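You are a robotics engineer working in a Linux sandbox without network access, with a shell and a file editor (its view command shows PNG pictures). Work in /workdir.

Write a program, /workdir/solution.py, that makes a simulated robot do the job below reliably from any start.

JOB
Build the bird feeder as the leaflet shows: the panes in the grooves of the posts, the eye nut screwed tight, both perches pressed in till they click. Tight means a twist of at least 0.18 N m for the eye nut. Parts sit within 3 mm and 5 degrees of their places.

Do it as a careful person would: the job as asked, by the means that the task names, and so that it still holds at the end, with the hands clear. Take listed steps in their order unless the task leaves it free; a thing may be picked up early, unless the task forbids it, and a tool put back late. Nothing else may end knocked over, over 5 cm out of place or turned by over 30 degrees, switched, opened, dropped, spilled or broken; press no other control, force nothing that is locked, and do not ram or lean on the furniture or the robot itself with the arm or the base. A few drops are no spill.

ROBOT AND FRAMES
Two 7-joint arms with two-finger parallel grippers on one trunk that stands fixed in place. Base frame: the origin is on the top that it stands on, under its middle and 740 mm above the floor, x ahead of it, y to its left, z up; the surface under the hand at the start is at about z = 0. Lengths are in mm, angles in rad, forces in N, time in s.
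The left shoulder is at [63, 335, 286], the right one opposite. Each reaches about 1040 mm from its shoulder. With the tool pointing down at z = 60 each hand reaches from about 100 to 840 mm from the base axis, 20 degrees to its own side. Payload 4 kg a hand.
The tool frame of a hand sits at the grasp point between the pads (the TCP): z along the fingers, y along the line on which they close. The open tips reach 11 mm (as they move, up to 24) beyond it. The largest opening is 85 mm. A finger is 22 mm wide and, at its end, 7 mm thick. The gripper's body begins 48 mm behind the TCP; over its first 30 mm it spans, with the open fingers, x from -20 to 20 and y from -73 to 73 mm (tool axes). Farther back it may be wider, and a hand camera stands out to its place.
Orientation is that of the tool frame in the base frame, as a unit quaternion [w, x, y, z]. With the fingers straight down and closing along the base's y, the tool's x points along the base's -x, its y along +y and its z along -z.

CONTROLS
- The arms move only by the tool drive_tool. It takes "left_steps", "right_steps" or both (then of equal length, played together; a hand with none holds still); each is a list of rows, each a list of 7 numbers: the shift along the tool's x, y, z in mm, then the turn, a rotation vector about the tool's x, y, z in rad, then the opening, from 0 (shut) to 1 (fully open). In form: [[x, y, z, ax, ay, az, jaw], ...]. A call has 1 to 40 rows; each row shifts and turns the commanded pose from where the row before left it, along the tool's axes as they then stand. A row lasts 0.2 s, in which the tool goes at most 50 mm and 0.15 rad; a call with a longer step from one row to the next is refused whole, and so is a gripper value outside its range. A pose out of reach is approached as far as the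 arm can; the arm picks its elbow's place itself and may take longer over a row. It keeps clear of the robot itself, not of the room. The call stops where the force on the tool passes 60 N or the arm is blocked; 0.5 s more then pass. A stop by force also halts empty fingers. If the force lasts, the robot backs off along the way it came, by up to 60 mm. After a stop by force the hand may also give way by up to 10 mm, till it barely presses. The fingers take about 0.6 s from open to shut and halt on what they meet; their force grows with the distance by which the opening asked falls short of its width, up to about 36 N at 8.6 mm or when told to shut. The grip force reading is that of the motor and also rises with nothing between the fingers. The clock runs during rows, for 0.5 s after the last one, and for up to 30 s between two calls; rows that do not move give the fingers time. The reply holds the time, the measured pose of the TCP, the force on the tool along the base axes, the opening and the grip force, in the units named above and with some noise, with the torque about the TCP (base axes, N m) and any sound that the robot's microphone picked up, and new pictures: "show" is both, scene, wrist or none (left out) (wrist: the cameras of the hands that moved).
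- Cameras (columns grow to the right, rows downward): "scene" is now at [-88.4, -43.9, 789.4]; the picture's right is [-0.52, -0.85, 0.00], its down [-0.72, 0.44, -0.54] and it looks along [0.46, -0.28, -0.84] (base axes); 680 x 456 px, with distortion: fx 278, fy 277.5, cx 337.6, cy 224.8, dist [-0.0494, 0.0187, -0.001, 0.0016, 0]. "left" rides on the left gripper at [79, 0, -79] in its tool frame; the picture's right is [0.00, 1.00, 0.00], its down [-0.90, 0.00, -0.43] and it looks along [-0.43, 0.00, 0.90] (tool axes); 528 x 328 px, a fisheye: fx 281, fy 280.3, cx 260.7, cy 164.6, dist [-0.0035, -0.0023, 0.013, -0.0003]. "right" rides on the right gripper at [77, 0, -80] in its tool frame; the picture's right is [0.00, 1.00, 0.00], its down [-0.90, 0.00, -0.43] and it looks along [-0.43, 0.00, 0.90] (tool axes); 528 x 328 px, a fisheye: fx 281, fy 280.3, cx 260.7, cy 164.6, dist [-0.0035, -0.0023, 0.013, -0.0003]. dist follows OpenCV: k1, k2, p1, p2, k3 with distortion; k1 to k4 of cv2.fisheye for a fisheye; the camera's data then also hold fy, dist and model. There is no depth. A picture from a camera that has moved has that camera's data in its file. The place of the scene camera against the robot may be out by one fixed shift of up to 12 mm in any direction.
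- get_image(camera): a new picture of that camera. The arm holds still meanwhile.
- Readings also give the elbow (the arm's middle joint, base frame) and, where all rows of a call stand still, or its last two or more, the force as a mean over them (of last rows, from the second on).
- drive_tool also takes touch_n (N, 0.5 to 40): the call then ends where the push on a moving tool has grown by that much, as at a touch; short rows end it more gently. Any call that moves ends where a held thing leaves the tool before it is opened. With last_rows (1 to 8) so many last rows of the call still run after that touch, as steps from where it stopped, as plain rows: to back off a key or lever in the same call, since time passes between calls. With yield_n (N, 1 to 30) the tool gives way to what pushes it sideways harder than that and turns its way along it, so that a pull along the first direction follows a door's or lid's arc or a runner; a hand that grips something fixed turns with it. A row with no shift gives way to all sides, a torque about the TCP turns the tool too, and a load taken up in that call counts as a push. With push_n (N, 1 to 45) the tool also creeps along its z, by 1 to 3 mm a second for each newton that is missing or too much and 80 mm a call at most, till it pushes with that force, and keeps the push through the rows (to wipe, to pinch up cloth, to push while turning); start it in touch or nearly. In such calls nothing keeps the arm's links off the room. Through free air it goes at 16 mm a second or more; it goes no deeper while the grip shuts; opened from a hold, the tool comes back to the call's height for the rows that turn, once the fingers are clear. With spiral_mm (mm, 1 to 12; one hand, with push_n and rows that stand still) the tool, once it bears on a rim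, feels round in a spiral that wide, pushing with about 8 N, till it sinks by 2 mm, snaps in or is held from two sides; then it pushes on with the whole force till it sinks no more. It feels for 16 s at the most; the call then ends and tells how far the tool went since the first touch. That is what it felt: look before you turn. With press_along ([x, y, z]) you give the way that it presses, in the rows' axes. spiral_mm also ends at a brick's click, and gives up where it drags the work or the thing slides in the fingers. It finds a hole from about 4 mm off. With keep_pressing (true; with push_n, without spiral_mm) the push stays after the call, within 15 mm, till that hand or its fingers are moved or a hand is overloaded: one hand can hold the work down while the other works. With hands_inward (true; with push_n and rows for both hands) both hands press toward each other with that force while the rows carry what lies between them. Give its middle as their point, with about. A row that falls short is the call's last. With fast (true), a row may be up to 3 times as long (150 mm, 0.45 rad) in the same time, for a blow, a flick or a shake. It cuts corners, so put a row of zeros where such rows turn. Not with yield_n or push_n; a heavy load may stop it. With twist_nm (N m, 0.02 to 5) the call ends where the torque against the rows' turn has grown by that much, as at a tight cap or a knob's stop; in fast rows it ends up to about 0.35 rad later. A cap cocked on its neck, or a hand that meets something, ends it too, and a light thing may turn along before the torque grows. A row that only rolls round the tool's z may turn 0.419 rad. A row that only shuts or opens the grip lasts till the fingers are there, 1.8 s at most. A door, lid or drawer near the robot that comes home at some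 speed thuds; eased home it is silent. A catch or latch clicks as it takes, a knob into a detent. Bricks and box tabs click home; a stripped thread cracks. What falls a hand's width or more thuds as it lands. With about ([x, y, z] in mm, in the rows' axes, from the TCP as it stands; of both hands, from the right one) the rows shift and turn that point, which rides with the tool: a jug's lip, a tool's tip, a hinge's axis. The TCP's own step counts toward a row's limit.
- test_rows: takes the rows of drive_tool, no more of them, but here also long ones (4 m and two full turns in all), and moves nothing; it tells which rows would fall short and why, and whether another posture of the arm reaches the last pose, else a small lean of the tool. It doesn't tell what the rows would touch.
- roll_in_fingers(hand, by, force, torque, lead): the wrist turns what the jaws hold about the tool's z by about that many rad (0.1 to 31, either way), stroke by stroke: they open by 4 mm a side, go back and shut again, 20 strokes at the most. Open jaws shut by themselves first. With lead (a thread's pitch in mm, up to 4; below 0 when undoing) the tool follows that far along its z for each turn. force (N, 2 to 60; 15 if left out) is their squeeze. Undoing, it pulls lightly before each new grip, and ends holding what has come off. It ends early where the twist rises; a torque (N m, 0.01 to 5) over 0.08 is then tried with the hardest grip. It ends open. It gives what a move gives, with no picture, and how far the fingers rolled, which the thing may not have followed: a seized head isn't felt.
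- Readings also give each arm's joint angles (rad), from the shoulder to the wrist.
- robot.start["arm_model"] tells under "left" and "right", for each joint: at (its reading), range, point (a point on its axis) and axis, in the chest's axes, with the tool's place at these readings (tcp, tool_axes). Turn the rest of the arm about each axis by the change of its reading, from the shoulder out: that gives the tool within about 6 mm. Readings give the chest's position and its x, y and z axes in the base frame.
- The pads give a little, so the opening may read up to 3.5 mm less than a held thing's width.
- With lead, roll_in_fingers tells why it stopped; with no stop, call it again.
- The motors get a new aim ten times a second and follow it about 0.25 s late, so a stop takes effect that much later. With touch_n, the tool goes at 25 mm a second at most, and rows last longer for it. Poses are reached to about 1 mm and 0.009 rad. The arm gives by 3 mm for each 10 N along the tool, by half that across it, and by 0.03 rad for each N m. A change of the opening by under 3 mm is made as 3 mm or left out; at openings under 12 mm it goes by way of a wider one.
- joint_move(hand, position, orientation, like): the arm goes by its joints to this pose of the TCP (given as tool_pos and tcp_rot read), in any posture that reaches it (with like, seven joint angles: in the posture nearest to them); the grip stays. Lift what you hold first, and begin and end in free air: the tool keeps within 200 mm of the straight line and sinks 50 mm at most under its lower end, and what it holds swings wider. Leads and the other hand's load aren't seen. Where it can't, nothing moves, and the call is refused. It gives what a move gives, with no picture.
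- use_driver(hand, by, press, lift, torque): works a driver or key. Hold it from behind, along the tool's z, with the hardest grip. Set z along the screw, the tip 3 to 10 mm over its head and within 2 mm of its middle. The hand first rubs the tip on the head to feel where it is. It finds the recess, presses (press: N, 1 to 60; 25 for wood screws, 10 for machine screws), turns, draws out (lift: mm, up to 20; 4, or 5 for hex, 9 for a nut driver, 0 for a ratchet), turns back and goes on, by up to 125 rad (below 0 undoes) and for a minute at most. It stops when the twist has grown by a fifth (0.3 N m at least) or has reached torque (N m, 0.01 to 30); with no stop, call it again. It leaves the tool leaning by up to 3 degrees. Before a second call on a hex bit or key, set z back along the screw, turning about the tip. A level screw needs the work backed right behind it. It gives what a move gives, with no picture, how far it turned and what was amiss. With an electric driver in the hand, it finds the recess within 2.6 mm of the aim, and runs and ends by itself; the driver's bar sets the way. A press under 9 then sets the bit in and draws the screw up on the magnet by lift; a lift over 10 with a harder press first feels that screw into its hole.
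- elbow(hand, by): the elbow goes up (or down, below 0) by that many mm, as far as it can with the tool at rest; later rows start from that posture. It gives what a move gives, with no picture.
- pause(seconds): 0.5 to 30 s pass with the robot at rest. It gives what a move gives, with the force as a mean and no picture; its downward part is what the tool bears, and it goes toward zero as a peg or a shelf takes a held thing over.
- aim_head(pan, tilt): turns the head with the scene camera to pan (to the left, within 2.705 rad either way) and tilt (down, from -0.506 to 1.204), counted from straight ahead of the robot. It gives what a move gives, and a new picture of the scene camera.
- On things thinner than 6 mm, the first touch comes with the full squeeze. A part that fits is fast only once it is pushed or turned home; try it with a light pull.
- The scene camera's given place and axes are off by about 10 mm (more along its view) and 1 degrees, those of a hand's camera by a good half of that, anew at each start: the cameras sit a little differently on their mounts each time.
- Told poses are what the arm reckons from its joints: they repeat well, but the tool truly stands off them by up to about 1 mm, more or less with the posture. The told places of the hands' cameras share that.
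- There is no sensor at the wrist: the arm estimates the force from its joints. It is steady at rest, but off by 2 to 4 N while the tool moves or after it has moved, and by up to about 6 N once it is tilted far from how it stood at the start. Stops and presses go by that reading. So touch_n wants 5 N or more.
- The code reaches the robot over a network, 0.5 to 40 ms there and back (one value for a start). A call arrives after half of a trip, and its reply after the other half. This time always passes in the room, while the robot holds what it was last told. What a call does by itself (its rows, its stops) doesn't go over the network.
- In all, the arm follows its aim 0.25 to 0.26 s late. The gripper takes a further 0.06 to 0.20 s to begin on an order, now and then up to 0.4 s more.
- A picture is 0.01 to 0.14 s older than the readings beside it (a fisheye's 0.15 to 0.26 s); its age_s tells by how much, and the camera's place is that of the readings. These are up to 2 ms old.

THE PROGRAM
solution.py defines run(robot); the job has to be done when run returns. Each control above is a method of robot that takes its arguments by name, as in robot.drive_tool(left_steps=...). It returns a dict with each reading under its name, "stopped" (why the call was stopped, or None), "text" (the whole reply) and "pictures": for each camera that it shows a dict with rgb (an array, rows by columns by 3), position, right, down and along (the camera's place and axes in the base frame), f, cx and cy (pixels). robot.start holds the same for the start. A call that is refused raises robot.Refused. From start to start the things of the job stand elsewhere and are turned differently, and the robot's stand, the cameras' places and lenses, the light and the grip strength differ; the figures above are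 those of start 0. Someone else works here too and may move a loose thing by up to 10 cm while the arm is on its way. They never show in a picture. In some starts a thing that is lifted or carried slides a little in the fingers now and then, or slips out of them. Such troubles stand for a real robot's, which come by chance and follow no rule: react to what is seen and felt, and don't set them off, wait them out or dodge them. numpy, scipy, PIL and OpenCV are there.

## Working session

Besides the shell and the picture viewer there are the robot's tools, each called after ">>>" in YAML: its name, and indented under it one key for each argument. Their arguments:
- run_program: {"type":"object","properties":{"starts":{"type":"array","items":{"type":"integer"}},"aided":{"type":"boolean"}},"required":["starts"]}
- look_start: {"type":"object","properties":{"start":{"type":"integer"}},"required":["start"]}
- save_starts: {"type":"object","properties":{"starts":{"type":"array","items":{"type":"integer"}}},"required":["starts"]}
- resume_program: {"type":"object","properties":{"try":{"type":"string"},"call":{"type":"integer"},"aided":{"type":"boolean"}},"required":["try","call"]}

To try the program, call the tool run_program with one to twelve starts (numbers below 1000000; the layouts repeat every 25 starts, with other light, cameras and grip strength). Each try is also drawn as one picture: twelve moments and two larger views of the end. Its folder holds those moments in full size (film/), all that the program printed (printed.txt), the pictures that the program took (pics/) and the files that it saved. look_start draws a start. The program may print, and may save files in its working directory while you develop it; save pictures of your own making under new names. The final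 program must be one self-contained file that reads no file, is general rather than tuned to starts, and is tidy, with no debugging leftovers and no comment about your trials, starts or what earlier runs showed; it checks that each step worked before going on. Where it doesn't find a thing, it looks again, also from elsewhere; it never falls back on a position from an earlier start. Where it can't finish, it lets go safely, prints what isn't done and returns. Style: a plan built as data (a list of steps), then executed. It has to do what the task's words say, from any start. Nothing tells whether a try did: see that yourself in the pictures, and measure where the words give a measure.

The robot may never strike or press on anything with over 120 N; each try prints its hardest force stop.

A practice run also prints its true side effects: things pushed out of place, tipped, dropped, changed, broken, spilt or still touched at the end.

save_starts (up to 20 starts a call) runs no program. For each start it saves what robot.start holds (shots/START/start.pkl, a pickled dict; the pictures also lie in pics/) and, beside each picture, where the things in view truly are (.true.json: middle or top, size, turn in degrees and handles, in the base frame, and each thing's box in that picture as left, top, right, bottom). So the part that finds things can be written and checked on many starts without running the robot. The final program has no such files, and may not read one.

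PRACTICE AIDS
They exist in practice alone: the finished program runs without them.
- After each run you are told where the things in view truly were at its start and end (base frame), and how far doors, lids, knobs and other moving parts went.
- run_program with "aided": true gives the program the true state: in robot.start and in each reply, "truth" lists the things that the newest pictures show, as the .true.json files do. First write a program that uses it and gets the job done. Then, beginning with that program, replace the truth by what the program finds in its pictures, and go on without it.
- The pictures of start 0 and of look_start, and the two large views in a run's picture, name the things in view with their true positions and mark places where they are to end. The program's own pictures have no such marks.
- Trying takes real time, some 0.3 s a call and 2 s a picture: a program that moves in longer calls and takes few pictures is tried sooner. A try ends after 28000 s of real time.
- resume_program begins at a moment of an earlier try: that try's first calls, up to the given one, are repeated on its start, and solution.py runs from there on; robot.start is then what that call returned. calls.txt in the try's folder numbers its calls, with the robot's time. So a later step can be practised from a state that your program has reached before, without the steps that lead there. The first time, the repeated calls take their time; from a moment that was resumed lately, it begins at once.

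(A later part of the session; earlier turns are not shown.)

>>> run_program:
  starts: [222,223,224,225,226,227,228,229,230,231,232,233]

```text
start 222: the program ran to its end; ended at 851 s after 403 calls; force stops 0; side effects: none; picture: runs/062_start222/film.png
truly, at the start (base frame, mm): bird feeder floor middle [525.0, -189.0, 101.0], turned 84.0 degrees; seed cone middle [638.0, -4.0, 28.0], turned 91.0 degrees; grooved post middle [627.0, -609.0, 76.0], turned 89.0 degrees; feeder pane middle [427.0, -445.0, 58.0], turned 89.0 degrees; grooved post middle [628.0, -544.0, 76.0], turned 89.0 degrees; feeder pane middle [425.0, -569.0, 58.0], turned 89.0 degrees; grooved post middle [630.0, -479.0, 76.0], turned 179.0 degrees; feeder pane middle [527.0, -447.0, 58.0], turned 89.0 degrees; grooved post middle [631.0, -414.0, 76.0], turned -1.0 degrees; feeder pane middle [525.0, -571.0, 58.0], turned 89.0 degrees; feeder roof middle [471.0, 124.0, 42.0], turned 91.0 degrees; eye nut middle [503.0, -15.0, 27.0], turned 91.0 degrees; round perch middle [602.0, 131.0, 21.0], turned 91.0 degrees; round perch middle [652.0, 132.0, 21.0], turned 91.0 degrees; cream parts board middle [524.0, -509.0, 13.0], turned 89.0 degrees; leaflet middle [245.0, -260.0, 133.0], turned 89.0 degrees
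truly, at the end (base frame, mm): bird feeder floor middle [527.0, -192.0, 101.0], turned 84.0 degrees; seed cone middle [528.0, -192.0, 38.0], turned -175.0 degrees; grooved post middle [569.0, -242.0, 67.0], turned 85.0 degrees; feeder pane middle [573.0, -196.0, 80.0], turned 85.0 degrees; grooved post middle [477.0, -233.0, 67.0], turned -6.0 degrees; feeder pane middle [523.0, -238.0, 80.0], turned 175.0 degrees; grooved post middle [578.0, -151.0, 67.0], turned 174.0 degrees; feeder pane middle [482.0, -188.0, 80.0], turned -95.0 degrees; grooved post middle [486.0, -142.0, 67.0], turned -96.0 degrees; feeder roof middle [528.0, -192.0, 161.0], turned 84.0 degrees; eye nut middle [527.0, -192.0, 214.0], turned 48.0 degrees; round perch middle [420.0, -181.0, 27.0], turned 84.0 degrees; round perch middle [635.0, -203.0, 27.0], turned 84.0 degrees; teal t-shirt middle [264.0, -746.0, 44.0], its own corners (two of the hem, then the upper outer ends) [[257.0, -748.0, 33.0], [251.0, -743.0, 7.0], [325.0, -756.0, 6.0], [181.0, -777.0, 6.0]], the middle of its top edge [262.0, -804.0, 7.0], 15% lying open; cream parts board middle [524.0, -509.0, 13.0], turned 89.0 degrees; splint basket middle [270.0, -752.0, 28.0], turned 90.0 degrees
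The eye nut took a twist of 0.39 N m.
The bird feeder is built.

start 223: the program ran to its end; ended at 922 s after 433 calls; force stops 0; side effects: none; picture: runs/062_start223/film.png
truly, at the start (base frame, mm): bird feeder floor middle [507.0, -185.0, 101.0], turned 87.0 degrees; seed cone middle [637.0, -16.0, 28.0], turned 90.0 degrees; grooved post middle [618.0, -606.0, 76.0], turned 88.0 degrees; feeder pane middle [420.0, -441.0, 58.0], turned 88.0 degrees; grooved post middle [620.0, -541.0, 76.0], turned 88.0 degrees; feeder pane middle [416.0, -565.0, 58.0], turned 88.0 degrees; grooved post middle [621.0, -476.0, 76.0], turned 178.0 degrees; feeder pane middle [519.0, -444.0, 58.0], turned 88.0 degrees; grooved post middle [623.0, -411.0, 76.0], turned -2.0 degrees; feeder pane middle [516.0, -568.0, 58.0], turned 88.0 degrees; feeder roof middle [471.0, 113.0, 42.0], turned 90.0 degrees; eye nut middle [502.0, -27.0, 27.0], turned 90.0 degrees; round perch middle [601.0, 119.0, 21.0], turned 90.0 degrees; round perch middle [651.0, 119.0, 21.0], turned 90.0 degrees; leaflet middle [250.0, -220.0, 133.0], turned 90.0 degrees; cream parts board middle [516.0, -506.0, 13.0], turned 88.0 degrees
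truly, at the end (base frame, mm): bird feeder floor middle [507.0, -186.0, 101.0], turned 87.0 degrees; seed cone middle [507.0, -186.0, 38.0], turned -174.0 degrees; grooved post middle [550.0, -235.0, 67.0], turned 89.0 degrees; feeder pane middle [552.0, -188.0, 80.0], turned 87.0 degrees; grooved post middle [459.0, -230.0, 67.0], turned -3.0 degrees; feeder pane middle [504.0, -233.0, 80.0], turned 177.0 degrees; grooved post middle [555.0, -143.0, 67.0], turned 177.0 degrees; feeder pane middle [462.0, -184.0, 80.0], turned -93.0 degrees; grooved post middle [463.0, -138.0, 67.0], turned -93.0 degrees; feeder pane middle [509.0, -140.0, 80.0], turned 177.0 degrees; feeder roof middle [507.0, -186.0, 161.0], turned 87.0 degrees; eye nut middle [507.0, -186.0, 214.0], turned 49.0 degrees; round perch middle [615.0, -192.0, 27.0], turned 87.0 degrees; round perch middle [399.0, -180.0, 27.0], turned 87.0 degrees; teal t-shirt middle [264.0, -745.0, 44.0], its own corners (two of the hem, then the upper outer ends) [[257.0, -748.0, 33.0], [251.0, -743.0, 7.0], [325.0, -756.0, 6.0], [181.0, -777.0, 6.0]], the middle of its top edge [262.0, -804.0, 7.0], 15% lying open; cream parts board middle [515.0, -506.0, 13.0], turned 88.0 degrees
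The eye nut took a twist of 0.38 N m.
The bird feeder is built.

start 224: the program ran to its end; ended at 917 s after 440 calls; force stops 0; side effects: none; picture: runs/062_start224/film.png
truly, at the start (base frame, mm): bird feeder floor middle [524.0, -211.0, 101.0], turned 70.0 degrees; seed cone middle [633.0, -17.0, 28.0], turned 87.0 degrees; grooved post middle [631.0, -604.0, 76.0], turned 91.0 degrees; feeder pane middle [426.0, -447.0, 58.0], turned 91.0 degrees; grooved post middle [630.0, -539.0, 76.0], turned 91.0 degrees; feeder pane middle [428.0, -571.0, 58.0], turned 91.0 degrees; grooved post middle [630.0, -474.0, 76.0], turned -179.0 degrees; feeder pane middle [526.0, -446.0, 58.0], turned 91.0 degrees; grooved post middle [629.0, -409.0, 76.0], turned 1.0 degrees; feeder pane middle [528.0, -570.0, 58.0], turned 91.0 degrees; feeder roof middle [476.0, 122.0, 42.0], turned 87.0 degrees; eye nut middle [498.0, -19.0, 27.0], turned 87.0 degrees; round perch middle [607.0, 120.0, 21.0], turned 87.0 degrees; round perch middle [656.0, 117.0, 21.0], turned 87.0 degrees; leaflet middle [250.0, -220.0, 133.0], turned 93.0 degrees; cream parts board middle [533.0, 79.0, 11.0], turned 87.0 degrees
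truly, at the end (base frame, mm): bird feeder floor middle [522.0, -212.0, 101.0], turned 86.0 degrees; seed cone middle [523.0, -212.0, 38.0], turned 69.0 degrees; grooved post middle [565.0, -261.0, 67.0], turned 87.0 degrees; feeder pane middle [568.0, -216.0, 80.0], turned -94.0 degrees; grooved post middle [473.0, -255.0, 67.0], turned -4.0 degrees; feeder pane middle [519.0, -259.0, 80.0], turned 176.0 degrees; grooved post middle [571.0, -170.0, 67.0], turned 177.0 degrees; feeder pane middle [476.0, -210.0, 80.0], turned -94.0 degrees; grooved post middle [479.0, -163.0, 67.0], turned -94.0 degrees; feeder roof middle [522.0, -213.0, 161.0], turned 86.0 degrees; eye nut middle [522.0, -212.0, 214.0], turned 33.0 degrees; round perch middle [415.0, -205.0, 27.0], turned 86.0 degrees; round perch middle [630.0, -219.0, 27.0], turned 86.0 degrees; teal t-shirt middle [264.0, -746.0, 44.0], its own corners (two of the hem, then the upper outer ends) [[257.0, -748.0, 33.0], [251.0, -743.0, 7.0], [325.0, -756.0, 6.0], [181.0, -777.0, 6.0]], the middle of its top edge [262.0, -804.0, 7.0], 15% lying open; cream parts board middle [525.0, -508.0, 13.0], turned 91.0 degrees; splint basket middle [270.0, -752.0, 28.0], turned 90.0 degrees
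The eye nut took a twist of 0.40 N m.
The bird feeder is built.

start 225: the program ran to its end; ended at 877 s after 410 calls; force stops 0; side effects: none; picture: runs/062_start225/film.png
truly, at the start (base frame, mm): bird feeder floor middle [519.0, -181.0, 101.0], turned 84.0 degrees; seed cone middle [637.0, -12.0, 28.0], turned 89.0 degrees; grooved post middle [640.0, -581.0, 76.0], turned 95.0 degrees; feeder pane middle [423.0, -441.0, 58.0], turned 95.0 degrees; grooved post middle [633.0, -516.0, 76.0], turned 95.0 degrees; feeder pane middle [434.0, -565.0, 58.0], turned 95.0 degrees; grooved post middle [627.0, -451.0, 76.0], turned -175.0 degrees; feeder pane middle [522.0, -432.0, 58.0], turned 95.0 degrees; grooved post middle [621.0, -387.0, 76.0], turned 5.0 degrees; feeder pane middle [534.0, -555.0, 58.0], turned 95.0 degrees; feeder roof middle [474.0, 121.0, 42.0], turned 89.0 degrees; eye nut middle [502.0, -20.0, 27.0], turned 89.0 degrees; round perch middle [605.0, 124.0, 21.0], turned 89.0 degrees; round perch middle [655.0, 123.0, 21.0], turned 89.0 degrees; teal t-shirt middle [264.0, -746.0, 44.0], its own corners (two of the hem, then the upper outer ends) [[257.0, -748.0, 33.0], [251.0, -743.0, 7.0], [325.0, -756.0, 6.0], [181.0, -777.0, 6.0]], the middle of its top edge [262.0, -804.0, 7.0], 15% lying open; cream parts board middle [526.0, -494.0, 13.0], turned 95.0 degrees
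truly, at the end (base frame, mm): bird feeder floor middle [521.0, -184.0, 101.0], turned 84.0 degrees; seed cone middle [520.0, -183.0, 38.0], turned -16.0 degrees; grooved post middle [562.0, -234.0, 67.0], turned 84.0 degrees; feeder pane middle [567.0, -189.0, 80.0], turned 84.0 degrees; grooved post middle [470.0, -225.0, 67.0], turned -6.0 degrees; feeder pane middle [515.0, -230.0, 80.0], turned 174.0 degrees; grooved post middle [571.0, -142.0, 67.0], turned 176.0 degrees; feeder pane middle [474.0, -179.0, 80.0], turned -96.0 degrees; grooved post middle [479.0, -133.0, 67.0], turned -96.0 degrees; feeder roof middle [521.0, -184.0, 161.0], turned 84.0 degrees; eye nut middle [521.0, -184.0, 214.0], turned 43.0 degrees; round perch middle [413.0, -173.0, 27.0], turned 84.0 degrees; round perch middle [628.0, -194.0, 27.0], turned 84.0 degrees; teal t-shirt middle [264.0, -746.0, 44.0], its own corners (two of the hem, then the upper outer ends) [[257.0, -748.0, 33.0], [251.0, -743.0, 7.0], [325.0, -756.0, 6.0], [181.0, -777.0, 6.0]], the middle of its top edge [262.0, -804.0, 7.0], 15% lying open; cream parts board middle [526.0, -494.0, 13.0], turned 95.0 degrees; splint basket middle [270.0, -752.0, 28.0], turned 90.0 degrees
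The eye nut took a twist of 0.33 N m.
The bird feeder is built.

start 226: the program ran to its end; ended at 842 s after 407 calls; force stops 0; side effects: none; picture: runs/062_start226/film.png
truly, at the start (base frame, mm): bird feeder floor middle [543.0, -229.0, 101.0], turned 95.0 degrees; seed cone middle [637.0, -48.0, 28.0], turned 87.0 degrees; grooved post middle [635.0, -613.0, 76.0], turned 90.0 degrees; feeder pane middle [432.0, -453.0, 58.0], turned 90.0 degrees; grooved post middle [635.0, -548.0, 76.0], turned 90.0 degrees; feeder pane middle [432.0, -577.0, 58.0], turned 90.0 degrees; grooved post middle [635.0, -483.0, 76.0], turned 180.0 degrees; feeder pane middle [532.0, -453.0, 58.0], turned 90.0 degrees; grooved post middle [635.0, -418.0, 76.0], turned 0.0 degrees; feeder pane middle [532.0, -577.0, 58.0], turned 90.0 degrees; feeder roof middle [480.0, 90.0, 42.0], turned 87.0 degrees; eye nut middle [502.0, -51.0, 27.0], turned 87.0 degrees; round perch middle [610.0, 88.0, 21.0], turned 87.0 degrees; round perch middle [660.0, 85.0, 21.0], turned 87.0 degrees; cream parts board middle [530.0, -515.0, 13.0], turned 90.0 degrees; leaflet middle [255.0, -225.0, 133.0], turned 89.0 degrees
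truly, at the end (base frame, mm): bird feeder floor middle [539.0, -230.0, 101.0], turned 93.0 degrees; seed cone middle [539.0, -230.0, 38.0], turned 44.0 degrees; grooved post middle [496.0, -278.0, 67.0], turned 3.0 degrees; feeder pane middle [494.0, -232.0, 80.0], turned 93.0 degrees; grooved post middle [588.0, -273.0, 67.0], turned 92.0 degrees; feeder pane middle [542.0, -276.0, 80.0], turned -177.0 degrees; grooved post middle [491.0, -186.0, 67.0], turned -87.0 degrees; feeder pane middle [585.0, -228.0, 80.0], turned 94.0 degrees; grooved post middle [583.0, -181.0, 67.0], turned -177.0 degrees; feeder pane middle [536.0, -184.0, 80.0], turned -177.0 degrees; feeder roof middle [539.0, -230.0, 161.0], turned 94.0 degrees; eye nut middle [539.0, -230.0, 214.0], turned 38.0 degrees; round perch middle [432.0, -236.0, 27.0], turned 93.0 degrees; round perch middle [647.0, -224.0, 27.0], turned 93.0 degrees; teal t-shirt middle [264.0, -746.0, 44.0], its own corners (two of the hem, then the upper outer ends) [[257.0, -748.0, 33.0], [251.0, -743.0, 7.0], [325.0, -756.0, 6.0], [181.0, -777.0, 6.0]], the middle of its top edge [262.0, -804.0, 7.0], 15% lying open; cream parts board middle [530.0, -515.0, 13.0], turned 90.0 degrees
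The eye nut took a twist of 0.41 N m.
The bird feeder is built.

start 227: the program ran to its end; ended at 962 s after 441 calls; force stops 0; side effects: none; picture: runs/062_start227/film.png
truly, at the start (base frame, mm): bird feeder floor middle [512.0, -213.0, 101.0], turned 89.0 degrees; seed cone middle [639.0, -38.0, 28.0], turned 91.0 degrees; grooved post middle [621.0, -611.0, 76.0], turned 88.0 degrees; feeder pane middle [423.0, -445.0, 58.0], turned 88.0 degrees; grooved post middle [623.0, -546.0, 76.0], turned 88.0 degrees; feeder pane middle [419.0, -569.0, 58.0], turned 88.0 degrees; grooved post middle [625.0, -481.0, 76.0], turned 178.0 degrees; feeder pane middle [523.0, -448.0, 58.0], turned 88.0 degrees; grooved post middle [627.0, -416.0, 76.0], turned -2.0 degrees; feeder pane middle [519.0, -572.0, 58.0], turned 88.0 degrees; feeder roof middle [472.0, 89.0, 42.0], turned 91.0 degrees; eye nut middle [504.0, -50.0, 27.0], turned 91.0 degrees; round perch middle [603.0, 96.0, 21.0], turned 91.0 degrees; round perch middle [653.0, 97.0, 21.0], turned 91.0 degrees; cream parts board middle [519.0, -510.0, 13.0], turned 88.0 degrees; cream parts board middle [533.0, 50.0, 11.0], turned 91.0 degrees
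truly, at the end (base frame, mm): bird feeder floor middle [514.0, -215.0, 101.0], turned 88.0 degrees; seed cone middle [514.0, -215.0, 38.0], turned -151.0 degrees; grooved post middle [559.0, -262.0, 67.0], turned 88.0 degrees; feeder pane middle [560.0, -217.0, 80.0], turned 88.0 degrees; grooved post middle [467.0, -259.0, 67.0], turned -2.0 degrees; feeder pane middle [513.0, -261.0, 80.0], turned 178.0 degrees; grooved post middle [562.0, -170.0, 67.0], turned 178.0 degrees; feeder pane middle [468.0, -213.0, 80.0], turned -92.0 degrees; grooved post middle [469.0, -167.0, 67.0], turned -92.0 degrees; feeder roof middle [515.0, -215.0, 161.0], turned 88.0 degrees; eye nut middle [514.0, -215.0, 214.0], turned 40.0 degrees; round perch middle [406.0, -211.0, 27.0], turned 88.0 degrees; round perch middle [622.0, -218.0, 27.0], turned 88.0 degrees; teal t-shirt middle [264.0, -746.0, 44.0], its own corners (two of the hem, then the upper outer ends) [[257.0, -748.0, 33.0], [251.0, -743.0, 7.0], [325.0, -756.0, 6.0], [181.0, -777.0, 6.0]], the middle of its top edge [262.0, -804.0, 7.0], 15% lying open; cream parts board middle [519.0, -510.0, 13.0], turned 88.0 degrees; splint basket middle [270.0, -752.0, 28.0], turned 90.0 degrees
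set the roof on: the roof is not where it was seen
The eye nut took a twist of 0.39 N m.
lay perch 2 in its notches: the part slipped out of the fingers
The bird feeder is built.

start 228: the program ran to its end; ended at 862 s after 391 calls; force stops 0; side effects: none; picture: runs/062_start228/film.png
truly, at the start (base frame, mm): bird feeder floor middle [510.0, -196.0, 101.0], turned 95.0 degrees; seed cone middle [626.0, -39.0, 28.0], turned 82.0 degrees; grooved post middle [624.0, -606.0, 76.0], turned 87.0 degrees; feeder pane middle [430.0, -436.0, 58.0], turned 87.0 degrees; grooved post middle [627.0, -541.0, 76.0], turned 87.0 degrees; feeder pane middle [423.0, -560.0, 58.0], turned 87.0 degrees; grooved post middle [631.0, -476.0, 76.0], turned 177.0 degrees; feeder pane middle [530.0, -441.0, 58.0], turned 87.0 degrees; grooved post middle [634.0, -411.0, 76.0], turned -3.0 degrees; feeder pane middle [523.0, -565.0, 58.0], turned 87.0 degrees; feeder roof middle [480.0, 112.0, 42.0], turned 82.0 degrees; eye nut middle [491.0, -31.0, 27.0], turned 82.0 degrees; round perch middle [611.0, 99.0, 21.0], turned 82.0 degrees; round perch middle [660.0, 92.0, 21.0], turned 82.0 degrees; leaflet middle [248.0, -297.0, 133.0], turned 89.0 degrees; teal t-shirt middle [264.0, -746.0, 44.0], its own corners (two of the hem, then the upper outer ends) [[257.0, -748.0, 33.0], [251.0, -743.0, 7.0], [325.0, -756.0, 6.0], [181.0, -777.0, 6.0]], the middle of its top edge [262.0, -804.0, 7.0], 15% lying open
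truly, at the end (base frame, mm): bird feeder floor middle [510.0, -197.0, 101.0], turned 95.0 degrees; seed cone middle [510.0, -197.0, 38.0], turned -169.0 degrees; grooved post middle [469.0, -247.0, 67.0], turned 5.0 degrees; feeder pane middle [464.0, -201.0, 80.0], turned -85.0 degrees; grooved post middle [560.0, -238.0, 67.0], turned 97.0 degrees; feeder pane middle [514.0, -243.0, 80.0], turned -175.0 degrees; grooved post middle [460.0, -155.0, 67.0], turned -85.0 degrees; feeder pane middle [556.0, -192.0, 80.0], turned 95.0 degrees; grooved post middle [552.0, -147.0, 67.0], turned -175.0 degrees; feeder pane middle [506.0, -151.0, 80.0], turned -175.0 degrees; feeder roof middle [510.0, -196.0, 161.0], turned 95.0 degrees; eye nut middle [510.0, -197.0, 214.0], turned 56.0 degrees; round perch middle [618.0, -187.0, 27.0], turned 95.0 degrees; round perch middle [403.0, -206.0, 27.0], turned 95.0 degrees; teal t-shirt middle [264.0, -746.0, 44.0], its own corners (two of the hem, then the upper outer ends) [[257.0, -748.0, 33.0], [251.0, -743.0, 7.0], [325.0, -756.0, 6.0], [181.0, -777.0, 6.0]], the middle of its top edge [262.0, -804.0, 7.0], 15% lying open; cream parts board middle [524.0, -503.0, 13.0], turned 87.0 degrees
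The eye nut took a twist of 0.35 N m.
The bird feeder is built.

start 229: the program ran to its end; ended at 1049 s after 495 calls; force stops 0; side effects: none; picture: runs/062_start229/film.png
truly, at the start (base frame, mm): bird feeder floor middle [505.0, -218.0, 101.0], turned 105.0 degrees; seed cone middle [634.0, -11.0, 28.0], turned 86.0 degrees; grooved post middle [626.0, -597.0, 76.0], turned 89.0 degrees; feeder pane middle [426.0, -434.0, 58.0], turned 89.0 degrees; grooved post middle [627.0, -532.0, 76.0], turned 89.0 degrees; feeder pane middle [424.0, -558.0, 58.0], turned 89.0 degrees; grooved post middle [628.0, -467.0, 76.0], turned 179.0 degrees; feeder pane middle [526.0, -436.0, 58.0], turned 89.0 degrees; grooved post middle [630.0, -402.0, 76.0], turned -1.0 degrees; feeder pane middle [524.0, -560.0, 58.0], turned 89.0 degrees; feeder roof middle [478.0, 129.0, 42.0], turned 86.0 degrees; eye nut middle [499.0, -13.0, 27.0], turned 86.0 degrees; round perch middle [609.0, 126.0, 21.0], turned 86.0 degrees; round perch middle [658.0, 123.0, 21.0], turned 86.0 degrees; cream parts board middle [523.0, -498.0, 13.0], turned 89.0 degrees; leaflet middle [245.0, -246.0, 133.0], turned 91.0 degrees
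truly, at the end (base frame, mm): bird feeder floor middle [505.0, -219.0, 101.0], turned 105.0 degrees; seed cone middle [505.0, -219.0, 38.0], turned -171.0 degrees; grooved post middle [473.0, -276.0, 67.0], turned 15.0 degrees; feeder pane middle [461.0, -232.0, 80.0], turned 105.0 degrees; grooved post middle [562.0, -252.0, 67.0], turned 106.0 degrees; feeder pane middle [517.0, -264.0, 80.0], turned -165.0 degrees; grooved post middle [538.0, -163.0, 67.0], turned -166.0 degrees; feeder pane middle [549.0, -208.0, 80.0], turned 105.0 degrees; grooved post middle [449.0, -187.0, 67.0], turned -75.0 degrees; feeder roof middle [506.0, -219.0, 161.0], turned 105.0 degrees; eye nut middle [505.0, -219.0, 214.0], turned 56.0 degrees; round perch middle [401.0, -247.0, 27.0], turned 105.0 degrees; round perch middle [609.0, -191.0, 27.0], turned 105.0 degrees; teal t-shirt middle [264.0, -746.0, 44.0], its own corners (two of the hem, then the upper outer ends) [[257.0, -748.0, 33.0], [251.0, -743.0, 7.0], [325.0, -756.0, 6.0], [181.0, -777.0, 6.0]], the middle of its top edge [262.0, -804.0, 7.0], 15% lying open; cream parts board middle [523.0, -498.0, 13.0], turned 89.0 degrees; splint basket middle [270.0, -752.0, 28.0], turned 90.0 degrees
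The eye nut took a twist of 0.32 N m.
The bird feeder is built.

start 230: the program ran to its end; ended at 867 s after 421 calls; force stops 0; side effects: none; picture: runs/062_start230/film.png
truly, at the start (base frame, mm): bird feeder floor middle [533.0, -203.0, 101.0], turned 92.0 degrees; seed cone middle [638.0, -42.0, 28.0], turned 88.0 degrees; grooved post middle [620.0, -599.0, 76.0], turned 89.0 degrees; feeder pane middle [420.0, -435.0, 58.0], turned 89.0 degrees; grooved post middle [621.0, -534.0, 76.0], turned 89.0 degrees; feeder pane middle [418.0, -559.0, 58.0], turned 89.0 degrees; grooved post middle [622.0, -469.0, 76.0], turned 179.0 degrees; feeder pane middle [520.0, -437.0, 58.0], turned 89.0 degrees; grooved post middle [623.0, -404.0, 76.0], turned -1.0 degrees; feeder pane middle [518.0, -561.0, 58.0], turned 89.0 degrees; feeder roof middle [477.0, 93.0, 42.0], turned 88.0 degrees; eye nut middle [503.0, -48.0, 27.0], turned 88.0 degrees; round perch middle [608.0, 94.0, 21.0], turned 88.0 degrees; round perch middle [658.0, 93.0, 21.0], turned 88.0 degrees; cream parts board middle [517.0, -499.0, 13.0], turned 89.0 degrees; leaflet middle [245.0, -226.0, 133.0], turned 91.0 degrees
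truly, at the end (base frame, mm): bird feeder floor middle [532.0, -204.0, 101.0], turned 92.0 degrees; seed cone middle [533.0, -203.0, 38.0], turned 59.0 degrees; grooved post middle [488.0, -251.0, 67.0], turned 2.0 degrees; feeder pane middle [487.0, -205.0, 80.0], turned -88.0 degrees; grooved post middle [580.0, -248.0, 67.0], turned 92.0 degrees; feeder pane middle [534.0, -249.0, 80.0], turned -178.0 degrees; grooved post middle [485.0, -159.0, 67.0], turned -88.0 degrees; feeder pane middle [579.0, -202.0, 80.0], turned 92.0 degrees; grooved post middle [577.0, -156.0, 67.0], turned -178.0 degrees; feeder roof middle [532.0, -204.0, 161.0], turned 92.0 degrees; eye nut middle [532.0, -204.0, 214.0], turned 49.0 degrees; round perch middle [424.0, -207.0, 27.0], turned 92.0 degrees; round perch middle [640.0, -201.0, 27.0], turned 92.0 degrees; teal t-shirt middle [264.0, -746.0, 44.0], its own corners (two of the hem, then the upper outer ends) [[257.0, -748.0, 33.0], [251.0, -743.0, 7.0], [325.0, -756.0, 6.0], [181.0, -777.0, 6.0]], the middle of its top edge [262.0, -804.0, 7.0], 15% lying open; cream parts board middle [517.0, -499.0, 13.0], turned 89.0 degrees; splint basket middle [270.0, -752.0, 28.0], turned 90.0 degrees
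The eye nut took a twist of 0.33 N m.
The bird feeder is built.

start 231: the program ran to its end; ended at 1199 s after 587 calls; force stops 0; side effects: none; picture: runs/062_start231/film.png
truly, at the start (base frame, mm): bird feeder floor middle [517.0, -220.0, 101.0], turned 97.0 degrees; seed cone middle [637.0, -17.0, 28.0], turned 88.0 degrees; grooved post middle [619.0, -568.0, 76.0], turned 88.0 degrees; feeder pane middle [423.0, -401.0, 58.0], turned 88.0 degrees; grooved post middle [621.0, -503.0, 76.0], turned 88.0 degrees; feeder pane middle [418.0, -525.0, 58.0], turned 88.0 degrees; grooved post middle [624.0, -439.0, 76.0], turned 178.0 degrees; feeder pane middle [522.0, -405.0, 58.0], turned 88.0 degrees; grooved post middle [627.0, -374.0, 76.0], turned -2.0 degrees; feeder pane middle [518.0, -529.0, 58.0], turned 88.0 degrees; feeder roof middle [477.0, 119.0, 42.0], turned 88.0 degrees; eye nut middle [502.0, -22.0, 27.0], turned 88.0 degrees; round perch middle [607.0, 120.0, 21.0], turned 88.0 degrees; round perch middle [657.0, 118.0, 21.0], turned 88.0 degrees; cream parts board middle [535.0, 77.0, 11.0], turned 88.0 degrees; cream parts board middle [518.0, -467.0, 13.0], turned 88.0 degrees
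truly, at the end (base frame, mm): bird feeder floor middle [523.0, -237.0, 101.0], turned 96.0 degrees; seed cone middle [523.0, -238.0, 38.0], turned 90.0 degrees; grooved post middle [482.0, -288.0, 67.0], turned 7.0 degrees; feeder pane middle [478.0, -242.0, 80.0], turned -84.0 degrees; grooved post middle [574.0, -278.0, 67.0], turned 97.0 degrees; feeder pane middle [529.0, -282.0, 80.0], turned -174.0 degrees; grooved post middle [472.0, -196.0, 67.0], turned -84.0 degrees; feeder pane middle [569.0, -232.0, 80.0], turned -84.0 degrees; grooved post middle [564.0, -186.0, 67.0], turned -174.0 degrees; feeder roof middle [524.0, -236.0, 161.0], turned 96.0 degrees; eye nut middle [523.0, -237.0, 214.0], turned 49.0 degrees; round perch middle [416.0, -249.0, 27.0], turned 96.0 degrees; round perch middle [630.0, -226.0, 27.0], turned 96.0 degrees; teal t-shirt middle [264.0, -745.0, 44.0], its own corners (two of the hem, then the upper outer ends) [[257.0, -748.0, 33.0], [251.0, -743.0, 7.0], [325.0, -756.0, 6.0], [181.0, -777.0, 6.0]], the middle of its top edge [262.0, -804.0, 7.0], 15% lying open; cream parts board middle [518.0, -467.0, 13.0], turned 88.0 degrees; splint basket middle [270.0, -752.0, 28.0], turned 90.0 degrees
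set the seed cone over the rod: the part slipped out of the fingers
start the eye nut on the rod: the eye nut does not go in
start the eye nut on the rod: the eye nut does not go in
start the eye nut on the rod: the floor is not where it was
The eye nut took a twist of 0.51 N m.
The bird feeder is built.

start 232: the program ran to its end; ended at 965 s after 471 calls; force stops 0; side effects: none; picture: runs/062_start232/film.png
truly, at the start (base frame, mm): bird feeder floor middle [549.0, -228.0, 101.0], turned 95.0 degrees; seed cone middle [636.0, -3.0, 28.0], turned 87.0 degrees; grooved post middle [635.0, -613.0, 76.0], turned 90.0 degrees; feeder pane middle [432.0, -453.0, 58.0], turned 90.0 degrees; grooved post middle [635.0, -548.0, 76.0], turned 90.0 degrees; feeder pane middle [432.0, -577.0, 58.0], turned 90.0 degrees; grooved post middle [635.0, -482.0, 76.0], turned 180.0 degrees; feeder pane middle [532.0, -453.0, 58.0], turned 90.0 degrees; grooved post middle [635.0, -418.0, 76.0], turned 0.0 degrees; feeder pane middle [532.0, -577.0, 58.0], turned 90.0 degrees; feeder roof middle [478.0, 135.0, 42.0], turned 87.0 degrees; eye nut middle [501.0, -7.0, 27.0], turned 87.0 degrees; round perch middle [609.0, 134.0, 21.0], turned 87.0 degrees; round perch middle [659.0, 131.0, 21.0], turned 87.0 degrees; leaflet middle [248.0, -219.0, 133.0], turned 91.0 degrees; cream parts board middle [530.0, -515.0, 13.0], turned 90.0 degrees
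truly, at the end (base frame, mm): bird feeder floor middle [547.0, -228.0, 101.0], turned 95.0 degrees; seed cone middle [546.0, -228.0, 38.0], turned 46.0 degrees; grooved post middle [505.0, -278.0, 67.0], turned 5.0 degrees; feeder pane middle [501.0, -232.0, 80.0], turned -85.0 degrees; grooved post middle [596.0, -270.0, 67.0], turned 95.0 degrees; feeder pane middle [550.0, -274.0, 80.0], turned -175.0 degrees; grooved post middle [588.0, -179.0, 67.0], turned -175.0 degrees; feeder pane middle [592.0, -224.0, 80.0], turned 95.0 degrees; grooved post middle [497.0, -187.0, 67.0], turned -85.0 degrees; feeder pane middle [542.0, -183.0, 80.0], turned -175.0 degrees; feeder roof middle [547.0, -228.0, 161.0], turned 95.0 degrees; eye nut middle [547.0, -228.0, 214.0], turned 40.0 degrees; round perch middle [439.0, -238.0, 27.0], turned 95.0 degrees; round perch middle [654.0, -219.0, 27.0], turned 95.0 degrees; teal t-shirt middle [264.0, -745.0, 44.0], its own corners (two of the hem, then the upper outer ends) [[257.0, -748.0, 33.0], [251.0, -743.0, 7.0], [325.0, -756.0, 6.0], [181.0, -777.0, 6.0]], the middle of its top edge [262.0, -804.0, 7.0], 15% lying open; cream parts board middle [530.0, -515.0, 13.0], turned 90.0 degrees
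The eye nut took a twist of 0.46 N m.
lay perch 2 in its notches: the perch does not seem to sit as it should
The bird feeder is built.

start 233: the program ran to its end; ended at 885 s after 419 calls; force stops 0; side effects: none; picture: runs/062_start233/film.png
truly, at the start (base frame, mm): bird feeder floor middle [511.0, -252.0, 101.0], turned 86.0 degrees; seed cone middle [632.0, -42.0, 28.0], turned 84.0 degrees; grooved post middle [618.0, -589.0, 76.0], turned 90.0 degrees; feeder pane middle [416.0, -429.0, 58.0], turned 90.0 degrees; grooved post middle [618.0, -524.0, 76.0], turned 90.0 degrees; feeder pane middle [416.0, -553.0, 58.0], turned 90.0 degrees; grooved post middle [618.0, -459.0, 76.0], turned 180.0 degrees; feeder pane middle [516.0, -429.0, 58.0], turned 90.0 degrees; grooved post middle [618.0, -394.0, 76.0], turned 0.0 degrees; feeder pane middle [516.0, -553.0, 58.0], turned 90.0 degrees; feeder roof middle [482.0, 104.0, 42.0], turned 84.0 degrees; eye nut middle [497.0, -38.0, 27.0], turned 84.0 degrees; round perch middle [612.0, 96.0, 21.0], turned 84.0 degrees; round perch middle [662.0, 90.0, 21.0], turned 84.0 degrees; leaflet middle [245.0, -221.0, 133.0], turned 89.0 degrees; cream parts board middle [537.0, 58.0, 11.0], turned 84.0 degrees
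truly, at the end (base frame, mm): bird feeder floor middle [512.0, -252.0, 101.0], turned 86.0 degrees; seed cone middle [513.0, -252.0, 38.0], turned 48.0 degrees; grooved post middle [555.0, -301.0, 67.0], turned 86.0 degrees; feeder pane middle [558.0, -256.0, 80.0], turned 86.0 degrees; grooved post middle [463.0, -294.0, 67.0], turned -4.0 degrees; feeder pane middle [509.0, -298.0, 80.0], turned 175.0 degrees; grooved post middle [562.0, -209.0, 67.0], turned 175.0 degrees; feeder pane middle [467.0, -248.0, 80.0], turned -94.0 degrees; grooved post middle [470.0, -202.0, 67.0], turned -94.0 degrees; feeder roof middle [512.0, -252.0, 161.0], turned 86.0 degrees; eye nut middle [512.0, -252.0, 214.0], turned 24.0 degrees; round perch middle [405.0, -243.0, 27.0], turned 86.0 degrees; round perch middle [620.0, -260.0, 27.0], turned 86.0 degrees; teal t-shirt middle [264.0, -746.0, 44.0], its own corners (two of the hem, then the upper outer ends) [[257.0, -748.0, 33.0], [251.0, -743.0, 7.0], [325.0, -756.0, 6.0], [181.0, -777.0, 6.0]], the middle of its top edge [262.0, -804.0, 7.0], 15% lying open; cream parts board middle [513.0, -491.0, 13.0], turned 90.0 degrees; splint basket middle [270.0, -752.0, 28.0], turned 90.0 degrees
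The eye nut took a twist of 0.51 N m.
The bird feeder is built.
```

```bash
cd /workdir && cmp solution.py old/final_ctx15a.py && wc solution.py && cat mont2.py && cat mt.py && ls -d runs/062* 2>/dev/null; ls | head -100
```

```text
  2536  16233 126046 solution.py
import glob,sys,json
import numpy as np
from PIL import Image, ImageDraw
rows=[]
for d in sorted(glob.glob('runs/058*')):
    P=sorted(glob.glob(d+'/pics/*.png'))
    # last left picture that looks sideways (the watching hand)
    last=None
    for i,p in enumerate(P):
        if p.endswith('_left.png'):
            j=json.load(open(p[:-4]+'.json'))
            if j['along'][2]>-0.8 and j['along'][1]<-0.5 and P[i-1].endswith('_right.png') and int(p.split('/')[-1][:3])-int(P[i-1].split('/')[-1][:3])==1: last=i
    print(d,[p.split('/')[-1] for p in P[last:last+6]])
    rows.append((d[-3:],[P[last],P[last+1]]))
W,H=528,328
im=Image.new('RGB',(W*4,H*5))
for i,(n,ps) in enumerate(rows):
    for j,p in enumerate(ps):
        a=Image.open(p).convert('RGB'); ImageDraw.Draw(a).text((4,4),n+' '+p.split('/')[-1],fill=(255,255,0))
        im.paste(a,(((i%2)*2+j)*W,(i//2)*H))
im.save('m_end2.png')
import sys,glob
from PIL import Image, ImageDraw
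P=sorted(glob.glob('runs/%s/pics/*.png'%sys.argv[1]),key=lambda p:int(p.split('/')[-1].split('_')[0]))
a,b=int(sys.argv[2]),int(sys.argv[3])
P=[p for p in P if a<=int(p.split('/')[-1].split('_')[0])<=b]
im=Image.new('RGB',(528*4,328*((len(P)+3)//4)))
for i,p in enumerate(P):
    x=Image.open(p).convert('RGB'); ImageDraw.Draw(x).text((4,4),p.split('/')[-1],fill=(255,255,0),font_size=18); im.paste(x,((i%4)*528,(i//4)*328))
im.save('mt.png')
runs/062_start222
runs/062_start223
runs/062_start224
runs/062_start225
runs/062_start226
runs/062_start227
runs/062_start228
runs/062_start229
runs/062_start230
runs/062_start231
runs/062_start232
runs/062_start233
a0.py
ba0.py
ba1.py
build.py
c1.py
c2.py
c3.py
cal0.pkl
colours.pkl
delta0_L.npy
delta0_R.npy
dev.py
devstate.py
devtail.py
dims.py
drops.pkl
drops2.pkl
drops_nut.pkl
dropsim.py
ds2.py
e1.py
e2.py
e3.py
e4.py
e5.py
e6.py
e7.py
ed.py
geo.py
lay.py
lg.sh
lg2.sh
lib0.py
lint.py
log.txt
m2.py
m214.png
m3.py
m4.py
m4_cone.pkl
m4_nut.pkl
m4_pane.pkl
m4_paneA.pkl
m4_perch.pkl
m4_post.pkl
m4_roof.pkl
m5.py
m6.out
m6.py
m6_all.txt
m6_cone.pkl
m6_nut.pkl
m6_pane.pkl
m6_pane_old.pkl
m6_perch.pkl
m6_post.pkl
m6_roof.pkl
m7.py
m_end.png
m_end2.png
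mock.py
mont.py
mont2.py
mounts12.pkl
mt.png
mt.py
mt1.png
old
ov.sh
pics
rd.py
runs
shots
solution.py
sq.sh
src
st.sh
start0
t1.py
t10.py
t11.py
t12.py
t13.py
t14.py
t15.py
t16.py
t17.py
t18.py
t19.py
t2.py
t20.py
t21.py
t22.py
t23.py
t24.py
t25.py
t26.py
t27.py
t28.py
```

```bash
cd /workdir && sed -i 's/058/062/; s/H\*5/H*6/' mont2.py && python mont2.py; cat runs/062_start231/printed.txt; ls runs/062_start231 runs/062_start231/pics | head -250
```

```text
runs/062_start222 ['243_left.png', '248_right.png', '254_right.png', '263_right.png', '266_right.png', '272_right.png']
runs/062_start223 ['252_left.png', '258_right.png', '265_right.png', '273_right.png', '277_right.png', '283_right.png']
runs/062_start224 ['257_left.png', '264_right.png', '270_right.png', '279_right.png', '282_right.png', '288_right.png']
runs/062_start225 ['252_left.png', '257_right.png', '264_right.png', '272_right.png', '276_right.png', '282_right.png']
runs/062_start226 ['246_left.png', '252_right.png', '259_right.png', '267_right.png', '271_right.png', '277_right.png']
runs/062_start227 ['261_left.png', '268_right.png', '270_right.png', '272_right.png', '275_right.png', '277_right.png']
runs/062_start228 ['240_left.png', '246_right.png', '253_right.png', '261_right.png', '265_right.png', '271_right.png']
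runs/062_start229 ['317_left.png', '326_right.png', '332_right.png', '341_right.png', '344_right.png', '350_right.png']
runs/062_start230 ['243_left.png', '251_right.png', '253_left.png', '257_right.png', '264_right.png', '272_right.png']
runs/062_start231 ['341_left.png', '347_right.png', '354_right.png', '362_right.png', '365_right.png', '371_right.png']
runs/062_start232 ['252_left.png', '257_right.png', '263_right.png', '272_right.png', '275_right.png', '281_right.png']
runs/062_start233 ['245_left.png', '249_right.png', '256_right.png', '264_right.png', '268_right.png', '274_right.png']
set the seed cone over the rod: the part slipped out of the fingers
start the eye nut on the rod: the eye nut does not go in
start the eye nut on the rod: the eye nut does not go in
start the eye nut on the rod: the floor is not where it was
The eye nut took a twist of 0.51 N m.
The bird feeder is built.
runs/062_start231:
calls.txt
film
film.png
pics
printed.txt
solution.py

runs/062_start231/pics:
000_left.json
000_left.png
000_right.json
000_right.png
000_scene.json
000_scene.png
004_right.json
004_right.png
007_right.json
007_right.png
009_right.json
009_right.png
012_right.json
012_right.png
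015_right.json
015_right.png
017_right.json
017_right.png
020_right.json
020_right.png
022_right.json
022_right.png
026_right.json
026_right.png
029_right.json
029_right.png
031_right.json
031_right.png
035_right.json
035_right.png
037_right.json
037_right.png
040_right.json
040_right.png
044_left.json
044_left.png
047_left.json
047_left.png
049_left.json
049_left.png
055_right.json
055_right.png
066_right.json
066_right.png
069_right.json
069_right.png
071_right.json
071_right.png
074_right.json
074_right.png
076_right.json
076_right.png
081_right.json
081_right.png
089_right.json
089_right.png
099_right.json
099_right.png
103_right.json
103_right.png
112_right.json
112_right.png
115_right.json
115_right.png
125_right.json
125_right.png
126_left.json
126_left.png
134_right.json
134_right.png
135_left.json
135_left.png
137_right.json
137_right.png
144_right.json
144_right.png
145_left.json
145_left.png
153_right.json
153_right.png
154_left.json
154_left.png
156_right.json
156_right.png
163_right.json
163_right.png
164_left.json
164_left.png
172_right.json
172_right.png
173_left.json
173_left.png
175_right.json
175_right.png
182_right.json
182_right.png
183_left.json
183_left.png
190_right.json
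190_right.png
191_left.json
191_left.png
193_right.json
193_right.png
194_left.json
194_left.png
197_right.json
197_right.png
203_right.json
203_right.png
204_left.json
204_left.png
213_right.json
213_right.png
214_left.json
214_left.png
216_right.json
216_right.png
223_right.json
223_right.png
224_left.json
224_left.png
226_right.json
226_right.png
227_left.json
227_left.png
229_right.json
229_right.png
230_left.json
230_left.png
238_right.json
238_right.png
239_left.json
239_left.png
249_right.json
249_right.png
250_left.json
250_left.png
256_right.json
256_right.png
257_left.json
257_left.png
263_right.json
263_right.png
264_left.json
264_left.png
271_right.json
271_right.png
272_left.json
272_left.png
282_right.json
282_right.png
283_left.json
283_left.png
288_right.json
288_right.png
289_left.json
289_left.png
292_right.json
292_right.png
299_right.json
299_right.png
300_left.json
300_left.png
302_right.json
302_right.png
303_left.json
303_left.png
310_right.json
310_right.png
311_left.json
311_left.png
318_right.json
318_right.png
319_left.json
319_left.png
322_right.json
322_right.png
328_right.json
328_right.png
329_left.json
329_left.png
331_right.json
331_right.png
332_left.json
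332_left.png
340_right.json
340_right.png
341_left.json
341_left.png
347_right.json
347_right.png
354_right.json
354_right.png
362_right.json
362_right.png
365_right.json
365_right.png
371_right.json
371_right.png
377_right.json
377_right.png
379_right.json
379_right.png
384_right.json
384_right.png
389_right.json
389_right.png
394_right.json
394_right.png
400_right.json
400_right.png
402_right.json
402_right.png
409_right.json
409_right.png
415_right.json
415_right.png
417_right.json
417_right.png
422_right.json
422_right.png
427_right.json
427_right.png
429_right.json
429_right.png
434_right.json
434_right.png
440_right.json
440_right.png
446_right.json
446_right.png
448_right.json
448_right.png
454_right.json
454_right.png
460_right.json
460_right.png
468_right.json
468_right.png
471_right.json
```

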